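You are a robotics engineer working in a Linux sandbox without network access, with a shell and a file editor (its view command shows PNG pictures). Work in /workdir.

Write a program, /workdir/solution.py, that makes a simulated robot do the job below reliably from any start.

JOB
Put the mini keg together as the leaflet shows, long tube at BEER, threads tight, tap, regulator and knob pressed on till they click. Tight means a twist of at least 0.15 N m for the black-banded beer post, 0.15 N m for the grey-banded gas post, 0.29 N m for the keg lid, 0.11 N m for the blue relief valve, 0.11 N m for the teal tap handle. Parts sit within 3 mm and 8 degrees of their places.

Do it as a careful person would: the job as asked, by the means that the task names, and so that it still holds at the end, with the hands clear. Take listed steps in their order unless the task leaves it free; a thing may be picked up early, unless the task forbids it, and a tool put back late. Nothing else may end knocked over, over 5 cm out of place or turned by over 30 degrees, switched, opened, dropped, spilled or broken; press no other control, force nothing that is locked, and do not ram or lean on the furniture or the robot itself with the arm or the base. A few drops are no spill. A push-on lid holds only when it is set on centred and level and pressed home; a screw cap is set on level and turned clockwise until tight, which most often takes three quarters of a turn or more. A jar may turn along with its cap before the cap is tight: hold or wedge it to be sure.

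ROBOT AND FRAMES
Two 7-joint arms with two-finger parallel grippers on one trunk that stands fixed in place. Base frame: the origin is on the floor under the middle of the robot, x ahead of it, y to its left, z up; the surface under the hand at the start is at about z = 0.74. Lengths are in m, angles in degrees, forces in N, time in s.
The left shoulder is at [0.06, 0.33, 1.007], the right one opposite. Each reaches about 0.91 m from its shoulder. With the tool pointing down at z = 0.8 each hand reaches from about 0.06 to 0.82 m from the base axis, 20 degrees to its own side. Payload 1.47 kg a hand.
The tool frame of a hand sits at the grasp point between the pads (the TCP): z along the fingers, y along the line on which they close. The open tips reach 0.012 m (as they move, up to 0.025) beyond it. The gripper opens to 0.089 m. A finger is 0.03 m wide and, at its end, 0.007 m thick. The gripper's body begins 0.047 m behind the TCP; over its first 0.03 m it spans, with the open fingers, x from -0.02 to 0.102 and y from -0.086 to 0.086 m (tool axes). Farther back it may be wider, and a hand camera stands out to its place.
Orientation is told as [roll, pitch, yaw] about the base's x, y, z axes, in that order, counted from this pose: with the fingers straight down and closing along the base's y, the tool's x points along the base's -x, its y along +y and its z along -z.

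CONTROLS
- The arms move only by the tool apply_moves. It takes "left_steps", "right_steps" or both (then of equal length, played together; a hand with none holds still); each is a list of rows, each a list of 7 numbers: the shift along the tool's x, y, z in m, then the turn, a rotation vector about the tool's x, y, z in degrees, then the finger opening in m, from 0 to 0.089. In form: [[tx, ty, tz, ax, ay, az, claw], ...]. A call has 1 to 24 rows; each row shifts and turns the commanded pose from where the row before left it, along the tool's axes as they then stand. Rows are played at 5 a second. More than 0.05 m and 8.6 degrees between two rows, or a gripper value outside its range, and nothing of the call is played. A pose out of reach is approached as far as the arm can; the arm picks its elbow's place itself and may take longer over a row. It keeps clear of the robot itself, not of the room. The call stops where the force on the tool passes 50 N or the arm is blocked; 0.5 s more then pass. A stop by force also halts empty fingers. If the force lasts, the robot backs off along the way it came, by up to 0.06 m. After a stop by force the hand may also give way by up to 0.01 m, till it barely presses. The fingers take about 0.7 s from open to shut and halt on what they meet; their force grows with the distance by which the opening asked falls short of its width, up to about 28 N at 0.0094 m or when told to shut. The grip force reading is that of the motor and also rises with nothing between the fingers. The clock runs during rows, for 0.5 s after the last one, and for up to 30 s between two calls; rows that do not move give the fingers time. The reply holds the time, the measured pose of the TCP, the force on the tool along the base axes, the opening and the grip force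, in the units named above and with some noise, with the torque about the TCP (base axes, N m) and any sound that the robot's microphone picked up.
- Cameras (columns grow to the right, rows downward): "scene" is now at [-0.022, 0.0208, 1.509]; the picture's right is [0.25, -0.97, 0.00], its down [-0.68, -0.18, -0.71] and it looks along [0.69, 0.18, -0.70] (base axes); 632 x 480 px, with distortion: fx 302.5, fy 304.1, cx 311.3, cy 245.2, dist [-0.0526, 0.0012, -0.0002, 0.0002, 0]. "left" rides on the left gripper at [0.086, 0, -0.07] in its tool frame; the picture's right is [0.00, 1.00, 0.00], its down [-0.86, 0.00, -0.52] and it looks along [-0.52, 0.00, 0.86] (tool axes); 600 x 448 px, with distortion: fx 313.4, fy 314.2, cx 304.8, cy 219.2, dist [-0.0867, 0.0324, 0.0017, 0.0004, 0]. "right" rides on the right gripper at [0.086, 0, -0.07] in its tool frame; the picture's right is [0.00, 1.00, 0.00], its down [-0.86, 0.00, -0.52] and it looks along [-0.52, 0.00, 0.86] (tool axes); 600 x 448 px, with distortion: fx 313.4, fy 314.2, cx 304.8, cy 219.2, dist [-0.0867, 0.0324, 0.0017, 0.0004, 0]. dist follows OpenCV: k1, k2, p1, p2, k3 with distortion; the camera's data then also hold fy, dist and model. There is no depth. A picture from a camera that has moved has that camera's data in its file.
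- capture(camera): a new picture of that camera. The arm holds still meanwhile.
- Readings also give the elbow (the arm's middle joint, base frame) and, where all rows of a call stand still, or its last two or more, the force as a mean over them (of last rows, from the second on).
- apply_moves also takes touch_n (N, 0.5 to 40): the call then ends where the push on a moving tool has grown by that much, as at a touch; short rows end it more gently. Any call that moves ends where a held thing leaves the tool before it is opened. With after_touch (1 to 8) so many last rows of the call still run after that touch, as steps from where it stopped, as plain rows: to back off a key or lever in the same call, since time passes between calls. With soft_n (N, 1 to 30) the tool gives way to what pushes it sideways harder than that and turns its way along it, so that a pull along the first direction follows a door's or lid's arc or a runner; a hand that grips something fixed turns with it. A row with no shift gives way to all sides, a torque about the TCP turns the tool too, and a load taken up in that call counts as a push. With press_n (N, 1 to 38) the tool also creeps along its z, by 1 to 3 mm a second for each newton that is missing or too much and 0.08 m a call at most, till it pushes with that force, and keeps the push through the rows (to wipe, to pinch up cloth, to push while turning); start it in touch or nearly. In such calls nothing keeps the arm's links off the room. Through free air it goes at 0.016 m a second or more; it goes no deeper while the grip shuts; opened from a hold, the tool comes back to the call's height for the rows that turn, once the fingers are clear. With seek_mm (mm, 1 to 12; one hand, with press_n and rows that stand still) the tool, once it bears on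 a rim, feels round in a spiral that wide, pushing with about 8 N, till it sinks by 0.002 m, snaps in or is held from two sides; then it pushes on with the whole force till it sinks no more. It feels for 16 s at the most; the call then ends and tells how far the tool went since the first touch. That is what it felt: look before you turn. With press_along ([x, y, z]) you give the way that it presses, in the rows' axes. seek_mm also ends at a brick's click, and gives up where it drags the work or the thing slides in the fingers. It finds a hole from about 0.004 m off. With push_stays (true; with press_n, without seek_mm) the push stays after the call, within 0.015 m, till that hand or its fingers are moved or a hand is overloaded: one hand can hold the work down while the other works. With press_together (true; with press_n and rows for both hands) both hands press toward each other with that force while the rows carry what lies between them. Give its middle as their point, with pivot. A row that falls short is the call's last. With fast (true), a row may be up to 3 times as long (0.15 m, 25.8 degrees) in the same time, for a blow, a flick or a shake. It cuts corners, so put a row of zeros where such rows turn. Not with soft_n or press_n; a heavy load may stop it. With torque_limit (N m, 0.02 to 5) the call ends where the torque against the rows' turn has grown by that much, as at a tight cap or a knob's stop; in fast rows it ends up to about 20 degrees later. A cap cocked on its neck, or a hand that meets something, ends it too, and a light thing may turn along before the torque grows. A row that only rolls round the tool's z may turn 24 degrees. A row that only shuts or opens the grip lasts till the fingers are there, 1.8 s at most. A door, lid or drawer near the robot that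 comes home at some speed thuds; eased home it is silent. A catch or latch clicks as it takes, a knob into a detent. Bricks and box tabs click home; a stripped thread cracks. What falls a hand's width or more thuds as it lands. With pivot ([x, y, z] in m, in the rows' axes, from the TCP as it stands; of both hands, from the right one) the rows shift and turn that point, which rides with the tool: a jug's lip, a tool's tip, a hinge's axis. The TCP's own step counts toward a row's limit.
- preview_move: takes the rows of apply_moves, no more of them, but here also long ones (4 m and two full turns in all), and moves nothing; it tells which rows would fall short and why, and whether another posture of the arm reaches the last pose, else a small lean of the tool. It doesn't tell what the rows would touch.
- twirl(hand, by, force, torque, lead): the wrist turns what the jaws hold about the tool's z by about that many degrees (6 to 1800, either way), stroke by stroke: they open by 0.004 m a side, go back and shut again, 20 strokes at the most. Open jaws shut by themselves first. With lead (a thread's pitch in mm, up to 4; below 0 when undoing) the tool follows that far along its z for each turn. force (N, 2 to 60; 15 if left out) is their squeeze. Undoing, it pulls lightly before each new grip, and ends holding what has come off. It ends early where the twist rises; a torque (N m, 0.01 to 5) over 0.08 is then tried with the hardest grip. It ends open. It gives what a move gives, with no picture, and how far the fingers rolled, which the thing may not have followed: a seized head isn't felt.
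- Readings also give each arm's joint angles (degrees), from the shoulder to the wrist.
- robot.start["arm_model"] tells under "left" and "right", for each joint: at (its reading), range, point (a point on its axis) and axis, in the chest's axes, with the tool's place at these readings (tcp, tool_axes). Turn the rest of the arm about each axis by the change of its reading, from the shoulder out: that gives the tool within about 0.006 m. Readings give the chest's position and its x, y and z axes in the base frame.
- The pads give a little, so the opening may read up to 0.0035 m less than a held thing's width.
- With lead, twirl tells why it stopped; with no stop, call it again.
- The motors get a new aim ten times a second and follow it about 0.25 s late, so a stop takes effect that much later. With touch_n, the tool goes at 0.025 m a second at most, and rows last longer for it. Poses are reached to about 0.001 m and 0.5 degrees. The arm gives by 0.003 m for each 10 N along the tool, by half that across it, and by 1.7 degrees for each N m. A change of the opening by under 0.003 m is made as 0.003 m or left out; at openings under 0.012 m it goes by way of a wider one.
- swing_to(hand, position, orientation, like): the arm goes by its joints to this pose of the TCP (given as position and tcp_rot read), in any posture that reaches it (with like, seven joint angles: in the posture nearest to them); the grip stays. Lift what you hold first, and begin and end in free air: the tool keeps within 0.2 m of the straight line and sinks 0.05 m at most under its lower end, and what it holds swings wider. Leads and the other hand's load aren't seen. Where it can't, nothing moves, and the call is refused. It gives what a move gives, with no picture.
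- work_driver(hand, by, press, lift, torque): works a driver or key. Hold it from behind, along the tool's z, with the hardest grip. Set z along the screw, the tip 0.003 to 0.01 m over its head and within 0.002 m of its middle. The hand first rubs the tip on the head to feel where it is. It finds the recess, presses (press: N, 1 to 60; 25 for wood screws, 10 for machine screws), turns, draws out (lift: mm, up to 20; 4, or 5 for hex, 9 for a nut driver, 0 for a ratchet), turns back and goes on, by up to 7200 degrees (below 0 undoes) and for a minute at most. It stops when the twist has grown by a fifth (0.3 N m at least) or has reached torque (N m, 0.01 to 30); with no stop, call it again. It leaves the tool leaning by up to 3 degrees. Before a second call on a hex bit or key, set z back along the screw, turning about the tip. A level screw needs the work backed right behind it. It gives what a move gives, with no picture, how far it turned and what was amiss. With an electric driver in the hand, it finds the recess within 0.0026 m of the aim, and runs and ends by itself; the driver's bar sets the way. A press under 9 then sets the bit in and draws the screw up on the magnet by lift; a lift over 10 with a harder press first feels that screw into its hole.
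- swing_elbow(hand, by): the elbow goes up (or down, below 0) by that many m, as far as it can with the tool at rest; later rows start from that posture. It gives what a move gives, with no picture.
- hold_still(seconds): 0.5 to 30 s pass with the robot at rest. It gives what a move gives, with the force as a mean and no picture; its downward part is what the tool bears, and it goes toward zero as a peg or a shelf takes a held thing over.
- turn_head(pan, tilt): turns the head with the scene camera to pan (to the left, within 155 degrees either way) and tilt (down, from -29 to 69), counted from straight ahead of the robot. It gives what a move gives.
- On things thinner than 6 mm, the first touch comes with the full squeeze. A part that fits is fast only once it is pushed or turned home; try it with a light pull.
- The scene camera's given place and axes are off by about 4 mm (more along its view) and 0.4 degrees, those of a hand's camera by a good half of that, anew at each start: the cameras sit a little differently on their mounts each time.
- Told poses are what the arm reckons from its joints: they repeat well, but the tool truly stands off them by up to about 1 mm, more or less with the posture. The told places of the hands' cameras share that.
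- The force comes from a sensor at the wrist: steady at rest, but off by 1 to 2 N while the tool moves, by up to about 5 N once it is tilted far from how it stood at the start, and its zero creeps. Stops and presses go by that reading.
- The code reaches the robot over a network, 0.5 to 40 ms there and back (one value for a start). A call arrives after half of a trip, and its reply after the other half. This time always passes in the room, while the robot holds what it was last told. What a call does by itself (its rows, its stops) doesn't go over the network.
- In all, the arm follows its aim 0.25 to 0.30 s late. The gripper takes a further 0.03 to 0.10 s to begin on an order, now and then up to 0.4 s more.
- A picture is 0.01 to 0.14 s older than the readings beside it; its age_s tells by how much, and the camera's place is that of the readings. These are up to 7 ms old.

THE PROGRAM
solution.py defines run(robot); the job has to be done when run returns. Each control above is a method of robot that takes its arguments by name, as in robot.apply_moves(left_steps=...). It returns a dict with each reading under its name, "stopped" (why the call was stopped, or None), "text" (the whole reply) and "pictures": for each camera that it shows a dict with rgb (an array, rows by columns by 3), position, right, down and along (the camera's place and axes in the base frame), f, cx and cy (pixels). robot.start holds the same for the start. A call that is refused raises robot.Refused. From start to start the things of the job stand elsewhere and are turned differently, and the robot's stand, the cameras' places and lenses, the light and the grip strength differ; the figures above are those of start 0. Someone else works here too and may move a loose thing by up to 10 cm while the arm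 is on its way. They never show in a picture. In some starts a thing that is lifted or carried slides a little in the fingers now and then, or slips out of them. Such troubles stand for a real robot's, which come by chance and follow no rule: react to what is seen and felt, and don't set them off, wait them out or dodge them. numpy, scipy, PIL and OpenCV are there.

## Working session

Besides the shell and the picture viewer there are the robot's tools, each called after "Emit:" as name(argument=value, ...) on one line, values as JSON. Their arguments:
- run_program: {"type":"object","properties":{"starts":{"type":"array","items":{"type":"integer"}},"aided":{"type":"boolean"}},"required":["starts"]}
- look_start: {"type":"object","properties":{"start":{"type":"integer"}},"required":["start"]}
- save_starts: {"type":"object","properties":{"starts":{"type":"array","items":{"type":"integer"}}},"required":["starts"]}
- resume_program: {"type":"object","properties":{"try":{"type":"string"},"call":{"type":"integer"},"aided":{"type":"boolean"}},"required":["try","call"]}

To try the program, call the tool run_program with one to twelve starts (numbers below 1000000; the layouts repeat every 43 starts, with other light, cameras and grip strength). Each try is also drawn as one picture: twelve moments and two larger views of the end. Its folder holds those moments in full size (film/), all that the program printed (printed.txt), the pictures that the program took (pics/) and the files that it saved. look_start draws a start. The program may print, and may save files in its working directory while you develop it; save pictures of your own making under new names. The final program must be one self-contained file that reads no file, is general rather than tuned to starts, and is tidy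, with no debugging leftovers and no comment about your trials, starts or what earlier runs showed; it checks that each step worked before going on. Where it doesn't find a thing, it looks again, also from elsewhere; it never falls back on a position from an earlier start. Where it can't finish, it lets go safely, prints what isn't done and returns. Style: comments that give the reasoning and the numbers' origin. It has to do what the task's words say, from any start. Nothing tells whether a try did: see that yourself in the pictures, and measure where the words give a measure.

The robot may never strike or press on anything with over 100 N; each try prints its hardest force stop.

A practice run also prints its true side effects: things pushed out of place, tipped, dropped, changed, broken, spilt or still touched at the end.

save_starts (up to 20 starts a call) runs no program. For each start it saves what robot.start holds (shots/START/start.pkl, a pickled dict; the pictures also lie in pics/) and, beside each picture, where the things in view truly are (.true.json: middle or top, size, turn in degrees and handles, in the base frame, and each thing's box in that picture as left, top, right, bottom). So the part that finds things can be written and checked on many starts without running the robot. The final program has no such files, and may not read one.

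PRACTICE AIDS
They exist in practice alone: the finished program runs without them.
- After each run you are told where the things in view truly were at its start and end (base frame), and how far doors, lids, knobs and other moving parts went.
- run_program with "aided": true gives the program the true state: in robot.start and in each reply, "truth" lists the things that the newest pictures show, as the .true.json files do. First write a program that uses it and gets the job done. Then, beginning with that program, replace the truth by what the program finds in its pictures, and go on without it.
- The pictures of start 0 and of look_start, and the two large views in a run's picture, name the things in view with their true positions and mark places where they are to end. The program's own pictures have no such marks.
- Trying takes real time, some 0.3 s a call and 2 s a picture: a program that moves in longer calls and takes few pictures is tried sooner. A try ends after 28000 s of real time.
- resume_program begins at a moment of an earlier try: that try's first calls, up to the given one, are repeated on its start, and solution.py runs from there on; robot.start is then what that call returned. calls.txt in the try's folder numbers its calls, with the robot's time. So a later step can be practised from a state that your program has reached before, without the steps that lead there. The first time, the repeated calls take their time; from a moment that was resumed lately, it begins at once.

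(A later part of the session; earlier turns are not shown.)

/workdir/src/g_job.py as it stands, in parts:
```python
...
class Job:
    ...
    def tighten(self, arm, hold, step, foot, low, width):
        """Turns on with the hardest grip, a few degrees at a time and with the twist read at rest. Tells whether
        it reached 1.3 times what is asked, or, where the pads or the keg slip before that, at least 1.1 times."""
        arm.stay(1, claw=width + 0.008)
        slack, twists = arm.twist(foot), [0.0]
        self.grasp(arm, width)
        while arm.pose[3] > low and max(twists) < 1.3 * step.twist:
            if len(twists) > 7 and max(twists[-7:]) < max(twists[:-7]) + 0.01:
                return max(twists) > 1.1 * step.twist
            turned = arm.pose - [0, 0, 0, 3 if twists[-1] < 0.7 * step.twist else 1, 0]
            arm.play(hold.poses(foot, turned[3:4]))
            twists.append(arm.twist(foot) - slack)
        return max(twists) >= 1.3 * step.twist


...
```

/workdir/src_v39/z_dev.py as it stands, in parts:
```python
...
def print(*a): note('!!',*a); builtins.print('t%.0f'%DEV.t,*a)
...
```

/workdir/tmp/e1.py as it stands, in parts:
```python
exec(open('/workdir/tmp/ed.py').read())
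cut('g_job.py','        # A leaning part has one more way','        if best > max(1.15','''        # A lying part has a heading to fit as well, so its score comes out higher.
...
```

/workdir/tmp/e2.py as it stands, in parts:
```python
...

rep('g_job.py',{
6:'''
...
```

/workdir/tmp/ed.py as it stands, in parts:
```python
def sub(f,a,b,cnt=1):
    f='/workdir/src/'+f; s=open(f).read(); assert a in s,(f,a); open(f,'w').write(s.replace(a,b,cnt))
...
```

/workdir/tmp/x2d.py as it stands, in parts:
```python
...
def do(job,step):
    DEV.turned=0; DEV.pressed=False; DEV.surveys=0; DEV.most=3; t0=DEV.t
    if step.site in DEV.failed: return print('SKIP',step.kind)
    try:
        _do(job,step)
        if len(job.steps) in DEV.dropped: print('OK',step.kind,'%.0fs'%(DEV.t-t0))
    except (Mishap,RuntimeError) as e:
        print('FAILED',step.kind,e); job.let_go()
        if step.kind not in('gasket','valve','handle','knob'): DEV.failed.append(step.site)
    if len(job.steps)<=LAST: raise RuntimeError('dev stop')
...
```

Emit:
run_program(starts=[70,71,72,73,74,87,88,96], aided=true)

```text
start 70: the program ran to its end; ended at 807 s after 428 calls; force stops 0; side effects: none; picture: runs/040_start70/film.png
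truly, at the start (base frame, m): long dip tube middle [0.582, 0.31, 0.82], turned -88.0 degrees; poppet middle [0.585, 0.214, 0.772], turned -88.0 degrees; short dip tube middle [0.719, 0.205, 0.759], turned -73.0 degrees; poppet middle [0.586, 0.166, 0.772], turned -88.0 degrees; lid gasket middle [0.469, 0.26, 0.743], turned 32.0 degrees; black-banded beer post middle [0.385, 0.122, 0.76], turned 69.0 degrees; black beer tap middle [0.711, -0.184, 0.772], turned 108.0 degrees; grey-banded gas post middle [0.648, 0.423, 0.76], turned -173.0 degrees; grey gas regulator middle [0.778, -0.274, 0.772], turned -174.0 degrees; keg lid middle [0.554, -0.159, 0.749], turned -8.0 degrees; blue relief valve middle [0.49, -0.196, 0.75], turned 119.0 degrees; yellow pressure knob middle [0.476, -0.334, 0.747], turned -157.0 degrees; mini keg middle [0.55, 0.0, 0.843], turned -90.0 degrees; valve rest middle [0.52, -0.27, 0.745], turned -90.0 degrees; tube stand middle [0.584, 0.238, 0.754], turned -88.0 degrees
truly, at the end (base frame, m): lid gasket middle [0.521, -0.019, 0.903], turned 30.0 degrees; black-banded beer post middle [0.52, -0.087, 0.92], turned 72.0 degrees; black beer tap middle [0.504, -0.088, 0.959], turned -88.0 degrees; grey-banded gas post middle [0.52, 0.049, 0.92], turned -46.0 degrees; grey gas regulator middle [0.516, 0.049, 0.958], turned -92.0 degrees; keg lid middle [0.52, -0.019, 0.915], turned 90.0 degrees; blue relief valve middle [0.52, -0.019, 0.929], turned 157.0 degrees; teal tap handle middle [0.52, -0.087, 1.006], turned -142.0 degrees; yellow pressure knob middle [0.52, 0.049, 0.986], turned -157.0 degrees; blue hose plug middle [0.361, 0.599, 0.748], turned 0.0 degrees; knurled bonnet middle [0.41, -0.6, 0.75], turned 90.0 degrees; blue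 hose plug middle [0.429, 0.599, 0.748], turned 0.0 degrees; blue gas hose middle [0.395, 0.509, 0.744]; worn washer middle [0.41, -0.5, 0.744], turned -90.0 degrees; red hose plug middle [0.476, 0.599, 0.748], turned 0.0 degrees; new washer middle [0.51, -0.5, 0.756], turned -90.0 degrees
t198 gas post: the gas post slipped out
t223 LYING gas post [0.68, 0.439, 0.752] 90 found
t680 no plan handle [0.135 0.007 0.74 ]
real 1118 cpu 83

start 71: the program ran to its end; ended at 704 s after 391 calls; force stops 0; side effects: none; picture: runs/040_start71/film.png
truly, at the start (base frame, m): long dip tube middle [0.639, 0.223, 0.82], turned -90.0 degrees; poppet middle [0.639, 0.127, 0.772], turned -90.0 degrees; short dip tube middle [0.573, 0.103, 0.759], turned 25.0 degrees; poppet middle [0.639, 0.079, 0.772], turned -90.0 degrees; lid gasket middle [0.486, 0.063, 0.743], turned -11.0 degrees; black-banded beer post middle [0.389, -0.264, 0.76], turned 92.0 degrees; black beer tap middle [0.628, -0.287, 0.772], turned -120.0 degrees; grey-banded gas post middle [0.527, 0.135, 0.76], turned 6.0 degrees; grey gas regulator middle [0.708, -0.326, 0.772], turned -16.0 degrees; keg lid middle [0.702, -0.207, 0.749], turned -96.0 degrees; blue relief valve middle [0.71, -0.069, 0.75], turned 73.0 degrees; teal tap handle middle [0.389, -0.067, 0.767], turned -106.0 degrees; yellow pressure knob middle [0.405, -0.413, 0.747], turned -122.0 degrees; mini keg middle [0.55, -0.1, 0.843], turned -90.0 degrees; tube stand middle [0.639, 0.151, 0.754], turned -90.0 degrees; valve rest middle [0.52, -0.37, 0.745], turned -90.0 degrees
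truly, at the end (base frame, m): long dip tube middle [0.55, -0.168, 0.844], turned -82.0 degrees; poppet middle [0.552, -0.033, 0.921], turned -90.0 degrees; poppet middle [0.55, -0.168, 0.921], turned -90.0 degrees; lid gasket middle [0.55, -0.101, 0.903], turned -11.0 degrees; black-banded beer post middle [0.55, -0.168, 0.92], turned 155.0 degrees; black beer tap middle [0.533, -0.168, 0.959], turned -92.0 degrees; grey-banded gas post middle [0.551, -0.032, 0.92], turned 35.0 degrees; grey gas regulator middle [0.547, -0.032, 0.958], turned -92.0 degrees; keg lid middle [0.55, -0.1, 0.915], turned -1.0 degrees; blue relief valve middle [0.55, -0.1, 0.929], turned -2.0 degrees; teal tap handle middle [0.55, -0.168, 1.006], turned -177.0 degrees; yellow pressure knob middle [0.551, -0.032, 0.986], turned -114.0 degrees; worn washer middle [0.41, -0.6, 0.744], turned -90.0 degrees; blue hose plug middle [0.361, 0.499, 0.748], turned 0.0 degrees; blue hose plug middle [0.429, 0.499, 0.748], turned 0.0 degrees; knurled bonnet middle [0.41, -0.7, 0.75], turned 90.0 degrees
real 919 cpu 62

start 72: the program ran to its end; ended at 744 s after 417 calls; force stops 0; side effects: none; picture: runs/040_start72/film.png
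truly, at the start (base frame, m): long dip tube middle [0.571, 0.46, 0.82], turned -67.0 degrees; poppet middle [0.608, 0.371, 0.772], turned -67.0 degrees; short dip tube middle [0.568, 0.375, 0.759], turned 40.0 degrees; poppet middle [0.626, 0.327, 0.772], turned -67.0 degrees; lid gasket middle [0.425, 0.24, 0.743], turned -68.0 degrees; black-banded beer post middle [0.68, 0.24, 0.76], turned -60.0 degrees; black beer tap middle [0.695, -0.06, 0.772], turned -76.0 degrees; grey-banded gas post middle [0.772, 0.263, 0.76], turned 46.0 degrees; grey gas regulator middle [0.647, -0.203, 0.772], turned -16.0 degrees; keg lid middle [0.565, -0.071, 0.749], turned -15.0 degrees; blue relief valve middle [0.468, -0.258, 0.75], turned 159.0 degrees; teal tap handle middle [0.432, -0.18, 0.767], turned 168.0 degrees; yellow pressure knob middle [0.482, -0.051, 0.747], turned 154.0 degrees; tube stand middle [0.598, 0.393, 0.754], turned -67.0 degrees; valve rest middle [0.57, -0.17, 0.745], turned -90.0 degrees; mini keg middle [0.6, 0.1, 0.843], turned -90.0 degrees
truly, at the end (base frame, m): lid gasket middle [0.6, 0.1, 0.903], turned -1.0 degrees; black-banded beer post middle [0.601, 0.031, 0.92], turned -53.0 degrees; black beer tap middle [0.585, 0.031, 0.959], turned -89.0 degrees; grey-banded gas post middle [0.6, 0.167, 0.92], turned -16.0 degrees; grey gas regulator middle [0.595, 0.167, 0.958], turned -90.0 degrees; keg lid middle [0.601, 0.099, 0.915], turned 83.0 degrees; blue relief valve middle [0.601, 0.099, 0.929], turned 148.0 degrees; teal tap handle middle [0.601, 0.031, 1.006], turned 149.0 degrees; yellow pressure knob middle [0.6, 0.167, 0.986], turned 158.0 degrees; blue gas hose middle [0.445, 0.609, 0.744]; knurled bonnet middle [0.46, -0.5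, 0.75], turned 90.0 degrees; blue hose plug middle [0.411, 0.699, 0.748], turned 0.0 degrees; blue hose plug middle [0.479, 0.699, 0.748], turned 0.0 degrees; worn washer middle [0.46, -0.4, 0.744], turned -90.0 degrees; red hose plug middle [0.526, 0.699, 0.748], turned 0.0 degrees; red gas hose middle [0.56, 0.609, 0.744]
real 1046 cpu 65

start 73: the program ran to its end; ended at 757 s after 459 calls; force stops 0; side effects: none; picture: runs/040_start73/film.png
truly, at the start (base frame, m): long dip tube middle [0.605, 0.448, 0.82], turned -93.0 degrees; poppet middle [0.6, 0.352, 0.772], turned -93.0 degrees; short dip tube middle [0.772, 0.348, 0.759], turned -50.0 degrees; poppet middle [0.597, 0.304, 0.772], turned -93.0 degrees; lid gasket middle [0.695, 0.377, 0.743], turned 11.0 degrees; black-banded beer post middle [0.457, 0.478, 0.76], turned 135.0 degrees; black beer tap middle [0.617, -0.203, 0.772], turned -80.0 degrees; grey-banded gas post middle [0.395, 0.224, 0.76], turned 125.0 degrees; grey gas regulator middle [0.622, -0.279, 0.772], turned -122.0 degrees; keg lid middle [0.378, 0.054, 0.749], turned -40.0 degrees; blue relief valve middle [0.532, -0.078, 0.75], turned -107.0 degrees; teal tap handle middle [0.705, -0.037, 0.767], turned -163.0 degrees; yellow pressure knob middle [0.373, -0.218, 0.747], turned -148.0 degrees; mini keg middle [0.55, 0.1, 0.843], turned -90.0 degrees; valve rest middle [0.52, -0.17, 0.745], turned -90.0 degrees; tube stand middle [0.601, 0.376, 0.754], turned -93.0 degrees
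truly, at the end (base frame, m): poppet middle [0.553, 0.032, 0.921], turned -93.0 degrees; poppet middle [0.55, 0.167, 0.921], turned -93.0 degrees; lid gasket middle [0.551, 0.099, 0.903], turned 3.0 degrees; black-banded beer post middle [0.552, 0.032, 0.92], turned 132.0 degrees; black beer tap middle [0.536, 0.031, 0.959], turned -89.0 degrees; grey-banded gas post middle [0.55, 0.168, 0.92], turned -146.0 degrees; grey gas regulator middle [0.545, 0.167, 0.958], turned -88.0 degrees; keg lid middle [0.551, 0.1, 0.915], turned 112.0 degrees; blue relief valve middle [0.551, 0.1, 0.929], turned 37.0 degrees; teal tap handle middle [0.552, 0.032, 1.006], turned -164.0 degrees; yellow pressure knob middle [0.55, 0.168, 0.986], turned 130.0 degrees; blue gas hose middle [0.395, 0.609, 0.744]; knurled bonnet middle [0.41, -0.5, 0.75], turned 90.0 degrees; blue hose plug middle [0.361, 0.698, 0.748], turned 0.0 degrees; blue hose plug middle [0.429, 0.698, 0.748], turned 0.0 degrees; red hose plug middle [0.476, 0.698, 0.748], turned 0.0 degrees
t347 gasket: it is no longer where it was
real 1051 cpu 91

start 74: the program ran to its end; ended at 663 s after 358 calls; force stops 0; side effects: none; picture: runs/040_start74/film.png
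truly, at the start (base frame, m): long dip tube middle [0.739, 0.379, 0.82], turned -96.0 degrees; poppet middle [0.728, 0.284, 0.772], turned -96.0 degrees; short dip tube middle [0.701, 0.359, 0.759], turned -37.0 degrees; poppet middle [0.723, 0.236, 0.772], turned -96.0 degrees; lid gasket middle [0.55, 0.285, 0.743], turned -173.0 degrees; black-banded beer post middle [0.448, 0.086, 0.76], turned -28.0 degrees; black beer tap middle [0.699, -0.143, 0.772], turned -150.0 degrees; grey-banded gas post middle [0.647, 0.275, 0.76], turned 68.0 degrees; grey gas regulator middle [0.519, -0.151, 0.772], turned -59.0 degrees; keg lid middle [0.625, -0.34, 0.749], turned 0.0 degrees; blue relief valve middle [0.493, -0.295, 0.75], turned -25.0 degrees; teal tap handle middle [0.63, -0.12, 0.767], turned -119.0 degrees; yellow pressure knob middle [0.464, -0.219, 0.747], turned -145.0 degrees; blue hose plug middle [0.411, 0.649, 0.748], turned 0.0 degrees; blue hose plug middle [0.479, 0.649, 0.748], turned 0.0 degrees; red hose plug middle [0.526, 0.649, 0.748], turned 0.0 degrees
truly, at the end (base frame, m): lid gasket middle [0.601, 0.049, 0.903], turned -175.0 degrees; black-banded beer post middle [0.6, -0.019, 0.92], turned -71.0 degrees; black beer tap middle [0.584, -0.02, 0.959], turned -88.0 degrees; grey-banded gas post middle [0.602, 0.117, 0.92], turned 147.0 degrees; grey gas regulator middle [0.598, 0.116, 0.958], turned -85.0 degrees; keg lid middle [0.601, 0.049, 0.915], turned -7.0 degrees; blue relief valve middle [0.601, 0.049, 0.929], turned -9.0 degrees; teal tap handle middle [0.6, -0.019, 1.006], turned -2.0 degrees; yellow pressure knob middle [0.602, 0.117, 0.986], turned 147.0 degrees; blue hose plug middle [0.411, 0.649, 0.748], turned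 0.0 degrees; blue gas hose middle [0.445, 0.559, 0.744]; knurled bonnet middle [0.46, -0.55, 0.75], turned 90.0 degrees; blue hose plug middle [0.479, 0.649, 0.748], turned 0.0 degrees; worn washer middle [0.46, -0.45, 0.744], turned -90.0 degrees; red hose plug middle [0.526, 0.649, 0.748], turned 0.0 degrees; red gas hose middle [0.56, 0.559, 0.744]
real 903 cpu 67

start 87: the program ran to its end; ended at 705 s after 385 calls; force stops 0; side effects: none; picture: runs/040_start87/film.png
truly, at the start (base frame, m): long dip tube middle [0.676, 0.338, 0.82], turned -67.0 degrees; poppet middle [0.713, 0.249, 0.772], turned -67.0 degrees; short dip tube middle [0.704, 0.18, 0.759], turned 6.0 degrees; poppet middle [0.732, 0.205, 0.772], turned -67.0 degrees; lid gasket middle [0.56, 0.244, 0.743], turned -131.0 degrees; black beer tap middle [0.676, -0.109, 0.772], turned 85.0 degrees; grey-banded gas post middle [0.419, 0.013, 0.76], turned -97.0 degrees; grey gas regulator middle [0.61, -0.137, 0.772], turned 3.0 degrees; keg lid middle [0.773, -0.123, 0.749], turned -39.0 degrees; blue relief valve middle [0.426, -0.205, 0.75], turned -98.0 degrees; teal tap handle middle [0.685, -0.221, 0.767], turned 60.0 degrees; yellow pressure knob middle [0.491, -0.24, 0.747], turned -19.0 degrees; mini keg middle [0.6, 0.05, 0.843], turned -90.0 degrees; valve rest middle [0.57, -0.22, 0.745], turned -90.0 degrees
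truly, at the end (base frame, m): poppet middle [0.582, -0.008, 0.921], turned -67.0 degrees; lid gasket middle [0.582, 0.059, 0.903], turned -132.0 degrees; black-banded beer post middle [0.582, -0.009, 0.92], turned 87.0 degrees; black beer tap middle [0.566, -0.01, 0.959], turned -85.0 degrees; grey-banded gas post middle [0.581, 0.127, 0.92], turned -48.0 degrees; grey gas regulator middle [0.576, 0.127, 0.958], turned -89.0 degrees; keg lid middle [0.581, 0.059, 0.915], turned -3.0 degrees; blue relief valve middle [0.581, 0.059, 0.929], turned -9.0 degrees; teal tap handle middle [0.582, -0.009, 1.006], turned 71.0 degrees; yellow pressure knob middle [0.581, 0.127, 0.986], turned -65.0 degrees; blue hose plug middle [0.411, 0.648, 0.748], turned 0.0 degrees; knurled bonnet middle [0.46, -0.55, 0.75], turned 90.0 degrees; blue gas hose middle [0.445, 0.559, 0.744]; blue hose plug middle [0.479, 0.648, 0.748], turned 0.0 degrees; worn washer middle [0.46, -0.45, 0.744], turned -90.0 degrees; red hose plug middle [0.526, 0.648, 0.748], turned 0.0 degrees
t246 no plan beer post [ 0.173 -0.031  0.74 ]
real 974 cpu 72

start 88: the program ran to its end; ended at 678 s after 366 calls; force stops 0; side effects: none; picture: runs/040_start88/film.png
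truly, at the start (base frame, m): long dip tube middle [0.696, 0.306, 0.82], turned -101.0 degrees; poppet middle [0.678, 0.212, 0.772], turned -101.0 degrees; short dip tube middle [0.667, 0.102, 0.759], turned -91.0 degrees; poppet middle [0.669, 0.165, 0.772], turned -101.0 degrees; lid gasket middle [0.562, 0.207, 0.743], turned -52.0 degrees; black-banded beer post middle [0.814, 0.259, 0.76], turned 111.0 degrees; black beer tap middle [0.754, -0.206, 0.772], turned 123.0 degrees; grey-banded gas post middle [0.554, 0.106, 0.76], turned 50.0 degrees; grey gas regulator middle [0.711, -0.399, 0.772], turned -54.0 degrees; keg lid middle [0.621, -0.209, 0.749], turned -111.0 degrees; blue relief valve middle [0.48, 0.003, 0.75], turned 71.0 degrees; teal tap handle middle [0.457, -0.095, 0.767], turned -50.0 degrees; yellow pressure knob middle [0.527, -0.414, 0.747], turned 106.0 degrees; mini keg middle [0.65, -0.05, 0.843], turned -90.0 degrees; tube stand middle [0.683, 0.235, 0.754], turned -101.0 degrees; valve rest middle [0.62, -0.32, 0.745], turned -90.0 degrees
truly, at the end (base frame, m): poppet middle [0.65, -0.118, 0.921], turned -94.0 degrees; lid gasket middle [0.651, -0.051, 0.903], turned -51.0 degrees; black-banded beer post middle [0.65, -0.119, 0.92], turned 125.0 degrees; black beer tap middle [0.634, -0.119, 0.959], turned -90.0 degrees; grey-banded gas post middle [0.65, 0.017, 0.92], turned 72.0 degrees; grey gas regulator middle [0.646, 0.017, 0.958], turned -91.0 degrees; keg lid middle [0.65, -0.051, 0.915], turned 76.0 degrees; blue relief valve middle [0.65, -0.051, 0.929], turned 98.0 degrees; teal tap handle middle [0.65, -0.119, 1.006], turned -51.0 degrees; yellow pressure knob middle [0.65, 0.017, 0.986], turned 66.0 degrees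; blue hose plug middle [0.461, 0.549, 0.748], turned 0.0 degrees; knurled bonnet middle [0.51, -0.65, 0.75], turned 90.0 degrees; worn washer middle [0.51, -0.55, 0.744], turned -90.0 degrees; blue hose plug middle [0.529, 0.549, 0.748], turned 0.0 degrees; blue gas hose middle [0.495, 0.459, 0.744]; red hose plug middle [0.576, 0.549, 0.748], turned 0.0 degrees
real 973 cpu 113

start 96: the program ran to its end; ended at 760 s after 392 calls; force stops 0; side effects: none; picture: runs/040_start96/film.png
truly, at the start (base frame, m): long dip tube middle [0.664, 0.342, 0.82], turned -87.0 degrees; poppet middle [0.669, 0.246, 0.772], turned -87.0 degrees; short dip tube middle [0.713, 0.133, 0.759], turned -67.0 degrees; poppet middle [0.672, 0.198, 0.772], turned -87.0 degrees; lid gasket middle [0.444, 0.218, 0.743], turned -75.0 degrees; black-banded beer post middle [0.443, 0.328, 0.76], turned 31.0 degrees; black beer tap middle [0.707, -0.106, 0.772], turned -166.0 degrees; grey-banded gas post middle [0.592, 0.277, 0.76], turned 31.0 degrees; grey gas regulator middle [0.709, -0.201, 0.772], turned 141.0 degrees; keg lid middle [0.372, 0.052, 0.749], turned 160.0 degrees; teal tap handle middle [0.522, -0.274, 0.767], turned 59.0 degrees; yellow pressure knob middle [0.367, -0.272, 0.747], turned -74.0 degrees; mini keg middle [0.55, 0.05, 0.843], turned -90.0 degrees; valve rest middle [0.52, -0.22, 0.745], turned -90.0 degrees; tube stand middle [0.668, 0.27, 0.754], turned -87.0 degrees
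truly, at the end (base frame, m): poppet middle [0.527, 0.116, 0.921], turned -82.0 degrees; poppet middle [0.52, -0.019, 0.921], turned -88.0 degrees; lid gasket middle [0.524, 0.048, 0.903], turned -77.0 degrees; black-banded beer post middle [0.521, -0.019, 0.92], turned 41.0 degrees; black beer tap middle [0.504, -0.018, 0.959], turned -92.0 degrees; grey-banded gas post middle [0.526, 0.117, 0.92], turned 118.0 degrees; grey gas regulator middle [0.522, 0.117, 0.958], turned -94.0 degrees; keg lid middle [0.523, 0.049, 0.915], turned 85.0 degrees; blue relief valve middle [0.523, 0.049, 0.929], turned 123.0 degrees; teal tap handle middle [0.521, -0.019, 1.006], turned 71.0 degrees; yellow pressure knob middle [0.526, 0.117, 0.986], turned -140.0 degrees; knurled bonnet middle [0.41, -0.55, 0.75], turned 90.0 degrees; blue hose plug middle [0.361, 0.649, 0.748], turned 0.0 degrees; blue gas hose middle [0.395, 0.559, 0.744]; blue hose plug middle [0.429, 0.649, 0.748], turned 0.0 degrees; red hose plug middle [0.476, 0.649, 0.748], turned 0.0 degrees
t491 no plan valve [ 0.174 -0.027  0.74 ]
real 1092 cpu 78
```

```bash
cd /workdir; for r in runs/040*; do echo "$r $(grep -o 'leaflet.*' $r/log.txt | head -1) | $(grep TIGHT $r/log.txt | awk '{printf "%s:%s%s ", $3, ($4=="post"?$5:$4), ($2=="True"?"":"F")}')"; grep -c 'SET False' $r/log.txt; grep -o 'heard:.*' $r/log.txt | cut -c1-60 | sort | uniq -c | sort -rn | head -4; done; ls runs/040_start70 | grep -v pkl
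```

```text
runs/040_start70 leaflet [ 0.7871  0.0466 -1.    ] | gas:0.192 beer:0.193 lid:0.497 valve:0.157 handle:0.159 
0
      3 heard: snap
runs/040_start71 leaflet [ 0.782  -0.1012  1.5   ] | gas:-0.110F gas:0.221 beer:0.199 lid:0.551 valve:0.177 handle:0.161 
0
      3 heard: snap
runs/040_start72 leaflet [0.8385 0.1037 2.    ] | gas:0.030F gas:0.206 beer:0.217 lid:0.057F lid:0.009F lid:0.608 valve:0.180 handle:0.179 
0
      3 heard: snap
runs/040_start73 leaflet [0.7598 0.0142 1.    ] | gas:0.191 beer:0.210 lid:0.040F lid:0.389 valve:0.031F valve:0.142 handle:0.140 
0
      3 heard: snap
runs/040_start74 leaflet [0.8184 0.0658 3.    ] | gas:0.282 beer:0.201 lid:0.412 valve:0.136 handle:0.136 
0
      3 heard: snap
runs/040_start87 leaflet [0.8459 0.0322 0.    ] | gas:0.214 beer:0.200 lid:0.389 valve:0.160 handle:0.149 
0
      3 heard: snap
runs/040_start88 leaflet [ 0.8457 -0.003  -8.    ] | gas:0.220 beer:0.211 lid:0.511 valve:0.150 handle:0.200 
0
      3 heard: snap
runs/040_start96 leaflet [0.7772 0.0715 2.5   ] | gas:0.220 beer:0.209 lid:0.400 valve:0.172 handle:0.151 
1
      3 heard: snap
calls.txt
film
film.png
log.txt
pics
printed.txt
solution.py
```

View /workdir/runs/040_start70/film.png

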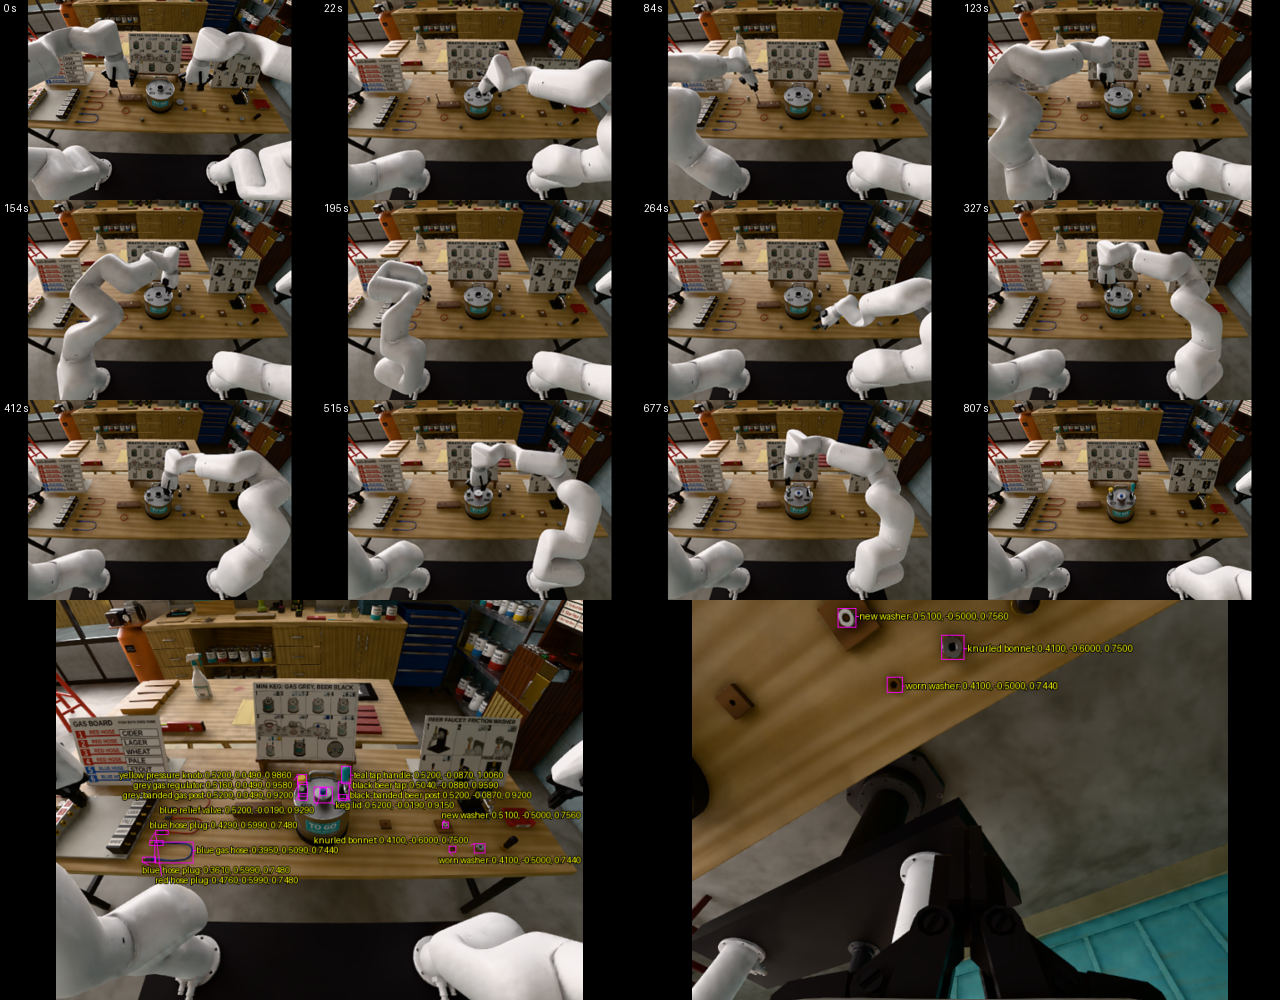

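```bash
cd /workdir; cat runs/0[23]*/log.txt runs/040*/log.txt | grep -o 'heard:.*' | cut -c1-50 | sort | uniq -c | sort -rn | head; grep -h 'TIGHT True' runs/03[4-9]*/log.txt runs/040*/log.txt | awk '{k=$3; v=($4=="post"?$5:$4); a[k]=a[k]" "v} END{for(k in a) print k":"a[k]}' | python3 -c "
import sys,numpy as np
for l in sys.stdin:
    k,v=l.split(':'); v=np.array(v.split(),float); print(k,len(v),np.sort(v)[:4],np.median(v),np.sort(v)[-5:])
"; grep -B32 -A3 'TIGHT False gas' runs/040_start71/log.txt | cut -c1-170; grep -B8 'TIGHT True lid' runs/040_start72/log.txt | cut -c1-170;  grep -B8 'TIGHT True gas' runs/040_start74/log.txt | cut -c1-170
```

```text
    165 heard: snap
    119 heard: thud
      7 heard: thud, thud
      3 heard: snap stops so far: 2, the hardest at 50 N
      1 heard: thud, thud, thud, thud
      1 heard: thud stops so far: 2, the hardest at 50 N
      1 heard: pop
beer 38 [0.191 0.193 0.193 0.198] 0.21 [0.23  0.24  0.242 0.247 0.26 ]
lid 35 [0.369 0.372 0.377 0.379] 0.414 [0.497 0.511 0.551 0.608 0.619]
handle 26 [0.136 0.14  0.14  0.147] 0.16 [0.181 0.182 0.191 0.2   0.226]
valve 28 [0.136 0.138 0.14  0.142] 0.16 [0.18  0.18  0.18  0.181 0.192]
gas 37 [0.177 0.188 0.19  0.191] 0.211 [0.251 0.258 0.26  0.27  0.282]
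#129 t230.5 l lower n20 touch_=7.0 0.5501 -0.0320 0.9405 h89.7 t-0.0 F0.1,-0.5,0.3  g27.5/28 q3=-19 q7=120 row 20: 
      SET True aim err [0.7 0.8] foot z 0.9049
#130 t231.8 l catch_thread n1  0.5500 -0.0320 0.9404 h89.7 t-0.0 F-2.4,0.4,0.5  g27.5/15 q3=-19 q7=120 
#131 t235.4 l stroke n13 torque=0.07,fast=1.0 0.5502 -0.0317 0.9394 h163.9 t-0.3 F-0.1,-0.7,-0.1 T-0.05,0.05,0.00 g27.5/15 q3=27 q7=-151 
#132 t236.8 l pull n9 touch_=5.0 0.5502 -0.0317 0.9395 h163.9 t-0.3 F-0.6,0.2,-1.3  g27.5/14 q3=27 q7=-151 row 5: 
#133 t237.6 l pull n1  0.5504 -0.0318 0.9394 h163.5 t0.1 F-0.6,0.0,-0.3  g27.5/15 q3=27 q7=-152 
      CAUGHT True
#134 t238.7 l screw n1  0.5505 -0.0318 0.9395 h163.5 t0.1 F0.0,0.5,0.0  g36.7/0 q3=27 q7=-152 
#135 t242.7 l screw n17 fast=1.0 0.5503 -0.0320 0.9393 h103.6 t0.0 F0.0,0.2,0.0  g36.7/0 q3=-21 q7=134 
#136 t243.6 l grasp n1  0.5500 -0.0321 0.9394 h103.6 t-0.0 F-1.1,0.1,0.2  g27.5/11 q3=-21 q7=134 
#137 t247.6 l stroke n13 torque=0.07,fast=1.0 0.5505 -0.0315 0.9382 h163.5 t-0.2 F-0.1,-0.2,0.1 T-0.04,0.02,0.00 g27.5/11 q3=28 q7=-151 
#138 t248.5 l screw n1  0.5506 -0.0315 0.9382 h163.6 t-0.2 F0.1,0.1,0.0  g37.2/0 q3=28 q7=-151 
#139 t252.5 l screw n17 fast=1.0 0.5512 -0.0314 0.9382 h103.4 t0.1 F0.0,0.2,-0.2  g37.2/0 q3=-20 q7=133 
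#140 t253.4 l grasp n1  0.5502 -0.0317 0.9385 h103.3 t0.1 F-2.4,0.5,0.6  g27.5/11 q3=-20 q7=133 
#141 t257.8 l stroke n13 torque=0.07,fast=1.0 0.5501 -0.0316 0.9372 h163.6 t-0.3 F0.5,-0.3,0.2 T-0.03,0.02,-0.03 g27.5/12 q3=28 q7=-151 
#142 t258.7 l screw n1  0.5501 -0.0315 0.9371 h163.6 t-0.2 F0.2,0.1,-0.3  g37.2/0 q3=28 q7=-151 
#143 t262.7 l screw n17 fast=1.0 0.5505 -0.0320 0.9368 h103.5 t-0.0 F0.2,0.2,-0.4  g37.2/0 q3=-20 q7=134 
#144 t263.6 l grasp n1  0.5501 -0.0321 0.9368 h103.5 t0.0 F-1.3,0.1,0.0  g27.5/11 q3=-20 q7=134 
#145 t266.4 l stroke n13 torque=0.07,fast=1.0 0.5501 -0.0318 0.9364 h-74.7 t-0.2 F0.7,-1.1,-0.1 T-0.07,0.03,-0.02 g27.2/10 q3=10 q7=-35 row 10: the torque grew by the amo
#146 t267.4 l tighten n1  0.5501 -0.0309 0.9363 h-74.7 t-0.2 F0.2,0.3,-0.1 T-0.05,0.04,-0.01 g35.5/0 q3=10 q7=-35 
#147 t268.3 l grasp n1  0.5499 -0.0311 0.9364 h-74.7 t-0.2 F-0.6,0.1,-0.1  g27.2/28 q3=10 q7=-35 
#148 t269.1 l tighten n1  0.5499 -0.0311 0.9364 h-77.6 t-0.2 F-0.1,-0.1,-0.1 T-0.01,0.04,0.03 g27.2/28 q3=10 q7=-38 
#149 t269.8 l tighten n1  0.5499 -0.0311 0.9364 h-80.7 t-0.2 F0.1,0.1,0.0 T-0.03,0.06,0.07 g27.2/28 q3=11 q7=-41 
#150 t270.6 l tighten n1  0.5499 -0.0311 0.9363 h-83.6 t-0.2 F0.0,0.2,0.0 T-0.05,0.01,0.09 g27.2/28 q3=11 q7=-44 
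#151 t271.3 l tighten n1  0.5500 -0.0311 0.9363 h-86.3 t-0.2 F0.1,0.2,-0.2 T-0.04,0.03,0.14 g27.2/28 q3=12 q7=-46 
#152 t272.1 l tighten n1  0.5500 -0.0311 0.9363 h-87.5 t-0.2 F0.1,0.2,0.0 T-0.04,0.03,0.15 g27.2/27 q3=12 q7=-47 
#153 t272.8 l tighten n1  0.5500 -0.0310 0.9363 h-88.3 t-0.2 F0.1,0.2,-0.2 T-0.03,0.02,0.14 g26.9/28 q3=12 q7=-48 
#154 t273.6 l tighten n1  0.5500 -0.0311 0.9363 h-89.5 t-0.2 F0.1,0.0,-0.1 T-0.03,0.02,0.09 g26.9/28 q3=12 q7=-49 
#155 t274.4 l tighten n1  0.5501 -0.0310 0.9363 h-92.4 t-0.2 F-0.2,0.2,0.1 T-0.05,0.09,0.05 g26.4/28 q3=13 q7=-52 
#156 t275.1 l tighten n1  0.5501 -0.0309 0.9364 h-95.6 t-0.2 F0.0,0.1,-0.1 T-0.01,0.03,0.00 g26.0/28 q3=14 q7=-55 
#157 t275.9 l tighten n1  0.5501 -0.0310 0.9364 h-98.7 t-0.2 F0.5,0.2,-0.1 T-0.02,0.02,-0.04 g25.7/28 q3=14 q7=-58 
#158 t276.6 l tighten n1  0.5501 -0.0312 0.9364 h-102.1 t-0.2 F0.3,0.1,0.2 T-0.01,0.03,-0.11 g24.8/28 q3=14 q7=-61 
      TIGHT False gas post -0.110 turned 1064
#159 t277.9 l grasp n1  0.5501 -0.0312 0.9363 h-101.7 t-0.2 F0.0,0.4,2.3  g24.8/5 q3=14 q7=-61 
#160 t278.8 l stroke n5 torque=0.07,fast=1.0 0.5496 -0.0323 0.9357 h-112.0 t-0.1 F0.1,-2.3,0.2 T-0.12,0.04,-0.08 g24.5/4 q3=16 q7=-70 row 2: the torque grew by the amount
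#161 t279.8 l tighten n1  0.5506 -0.0314 0.9357 h-111.4 t-0.1 F0.1,0.2,0.1 T-0.04,0.03,-0.01 g35.2/0 q3=16 q7=-70 
#249 t443.6 l stroke n5 torque=0.07,fast=1.0 0.5997 0.0992 0.9298 h176.5 t0.8 F-3.0,-0.2,-0.1 T0.30,0.01,0.06 g58.0/14 q3=33 q7=-150 
#250 t444.5 l screw n1  0.6000 0.0990 0.9303 h176.7 t0.7 F-0.1,-0.8,-0.5  g67.6/0 q3=33 q7=-150 
#251 t448.7 l screw n18 fast=1.0 0.6006 0.0996 0.9301 h136.7 t0.9 F-0.4,-0.7,-0.7  g67.6/0 q3=-16 q7=155 
#252 t449.9 l grasp n1  0.6002 0.0992 0.9302 h136.6 t0.8 F-0.3,-3.2,-0.5  g57.5/11 q3=-16 q7=155 
#253 t454.3 l stroke n14 torque=0.07,fast=1.0 0.5999 0.1004 0.9289 h-87.6 t0.6 F-1.8,0.7,-0.3 T0.15,-0.08,-0.05 g57.3/11 q3=18 q7=-60 row 12: the torque grew by the amoun
#254 t455.2 l tighten n1  0.6002 0.0990 0.9293 h-87.4 t0.6 F-0.5,-1.0,-0.5 T0.13,-0.10,0.02 g65.1/0 q3=18 q7=-59 
#255 t456.8 l grasp n1  0.6000 0.0991 0.9294 h-87.2 t0.6 F-1.0,-0.3,0.8  g57.3/28 q3=18 q7=-59 
#256 t457.6 l tighten n1  0.6000 0.0990 0.9294 h-88.9 t0.5 F-5.3,2.2,0.1 T0.11,-0.28,0.61 g57.3/27 q3=18 q7=-61 
      TIGHT True lid 0.608 turned 1032
#129 t234.3 l stroke n13 torque=0.07,fast=1.0 0.6010 0.1175 0.9380 h178.3 t-0.1 F-0.5,-0.1,1.8 T-0.02,-0.02,0.00 g27.2/17 q3=-8 q7=-162 
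#130 t235.3 l screw n1  0.6011 0.1177 0.9375 h178.4 t0.4 F0.2,0.4,-0.4  g37.6/0 q3=-8 q7=-162 
#131 t239.2 l screw n17 fast=1.0 0.6011 0.1174 0.9372 h118.3 t0.1 F-0.1,0.6,0.1  g37.6/0 q3=-58 q7=121 
#132 t240.3 l grasp n1  0.6006 0.1173 0.9372 h118.3 t0.0 F0.0,0.8,-0.1  g27.2/16 q3=-58 q7=121 
#133 t243.2 l stroke n13 torque=0.07,fast=1.0 0.6000 0.1181 0.9370 h-73.4 t0.1 F0.2,0.6,-0.1 T-0.07,-0.03,0.02 g26.4/14 q3=-25 q7=-59 row 10: the torque grew by the amoun
#134 t244.1 l tighten n1  0.6000 0.1181 0.9370 h-73.4 t0.1 F-0.1,0.6,-0.3 T-0.09,-0.02,0.01 g34.8/0 q3=-25 q7=-59 
#135 t245.1 l grasp n1  0.6000 0.1181 0.9371 h-73.4 t0.1 F-0.1,0.4,0.0  g26.4/28 q3=-25 q7=-59 
#136 t245.8 l tighten n1  0.6001 0.1181 0.9370 h-76.0 t0.1 F-3.7,0.7,2.5 T-0.05,0.00,0.28 g26.4/28 q3=-25 q7=-62 
      TIGHT True gas post 0.282 turned 1063
```

```bash
cd /workdir; python3 - <<'EOF'
exec(open('/workdir/tmp/ed.py').read())
sub('g_job.py','[0, 0, 0, 3 if twists[-1] < 0.7 * step.twist else 1, 0]','[0, 0, 0, 2 if twists[-1] < 0.7 * step.twist else 1, 0]')
EOF
sed -i 's/DEV.most=3/DEV.most=6/' tmp/x2d.py; sh tmp/build.sh dev False tmp/x2d.py; rm -rf runs/0[012]*/p*.pkl.tmp
```

```text
2424 solution.py
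```

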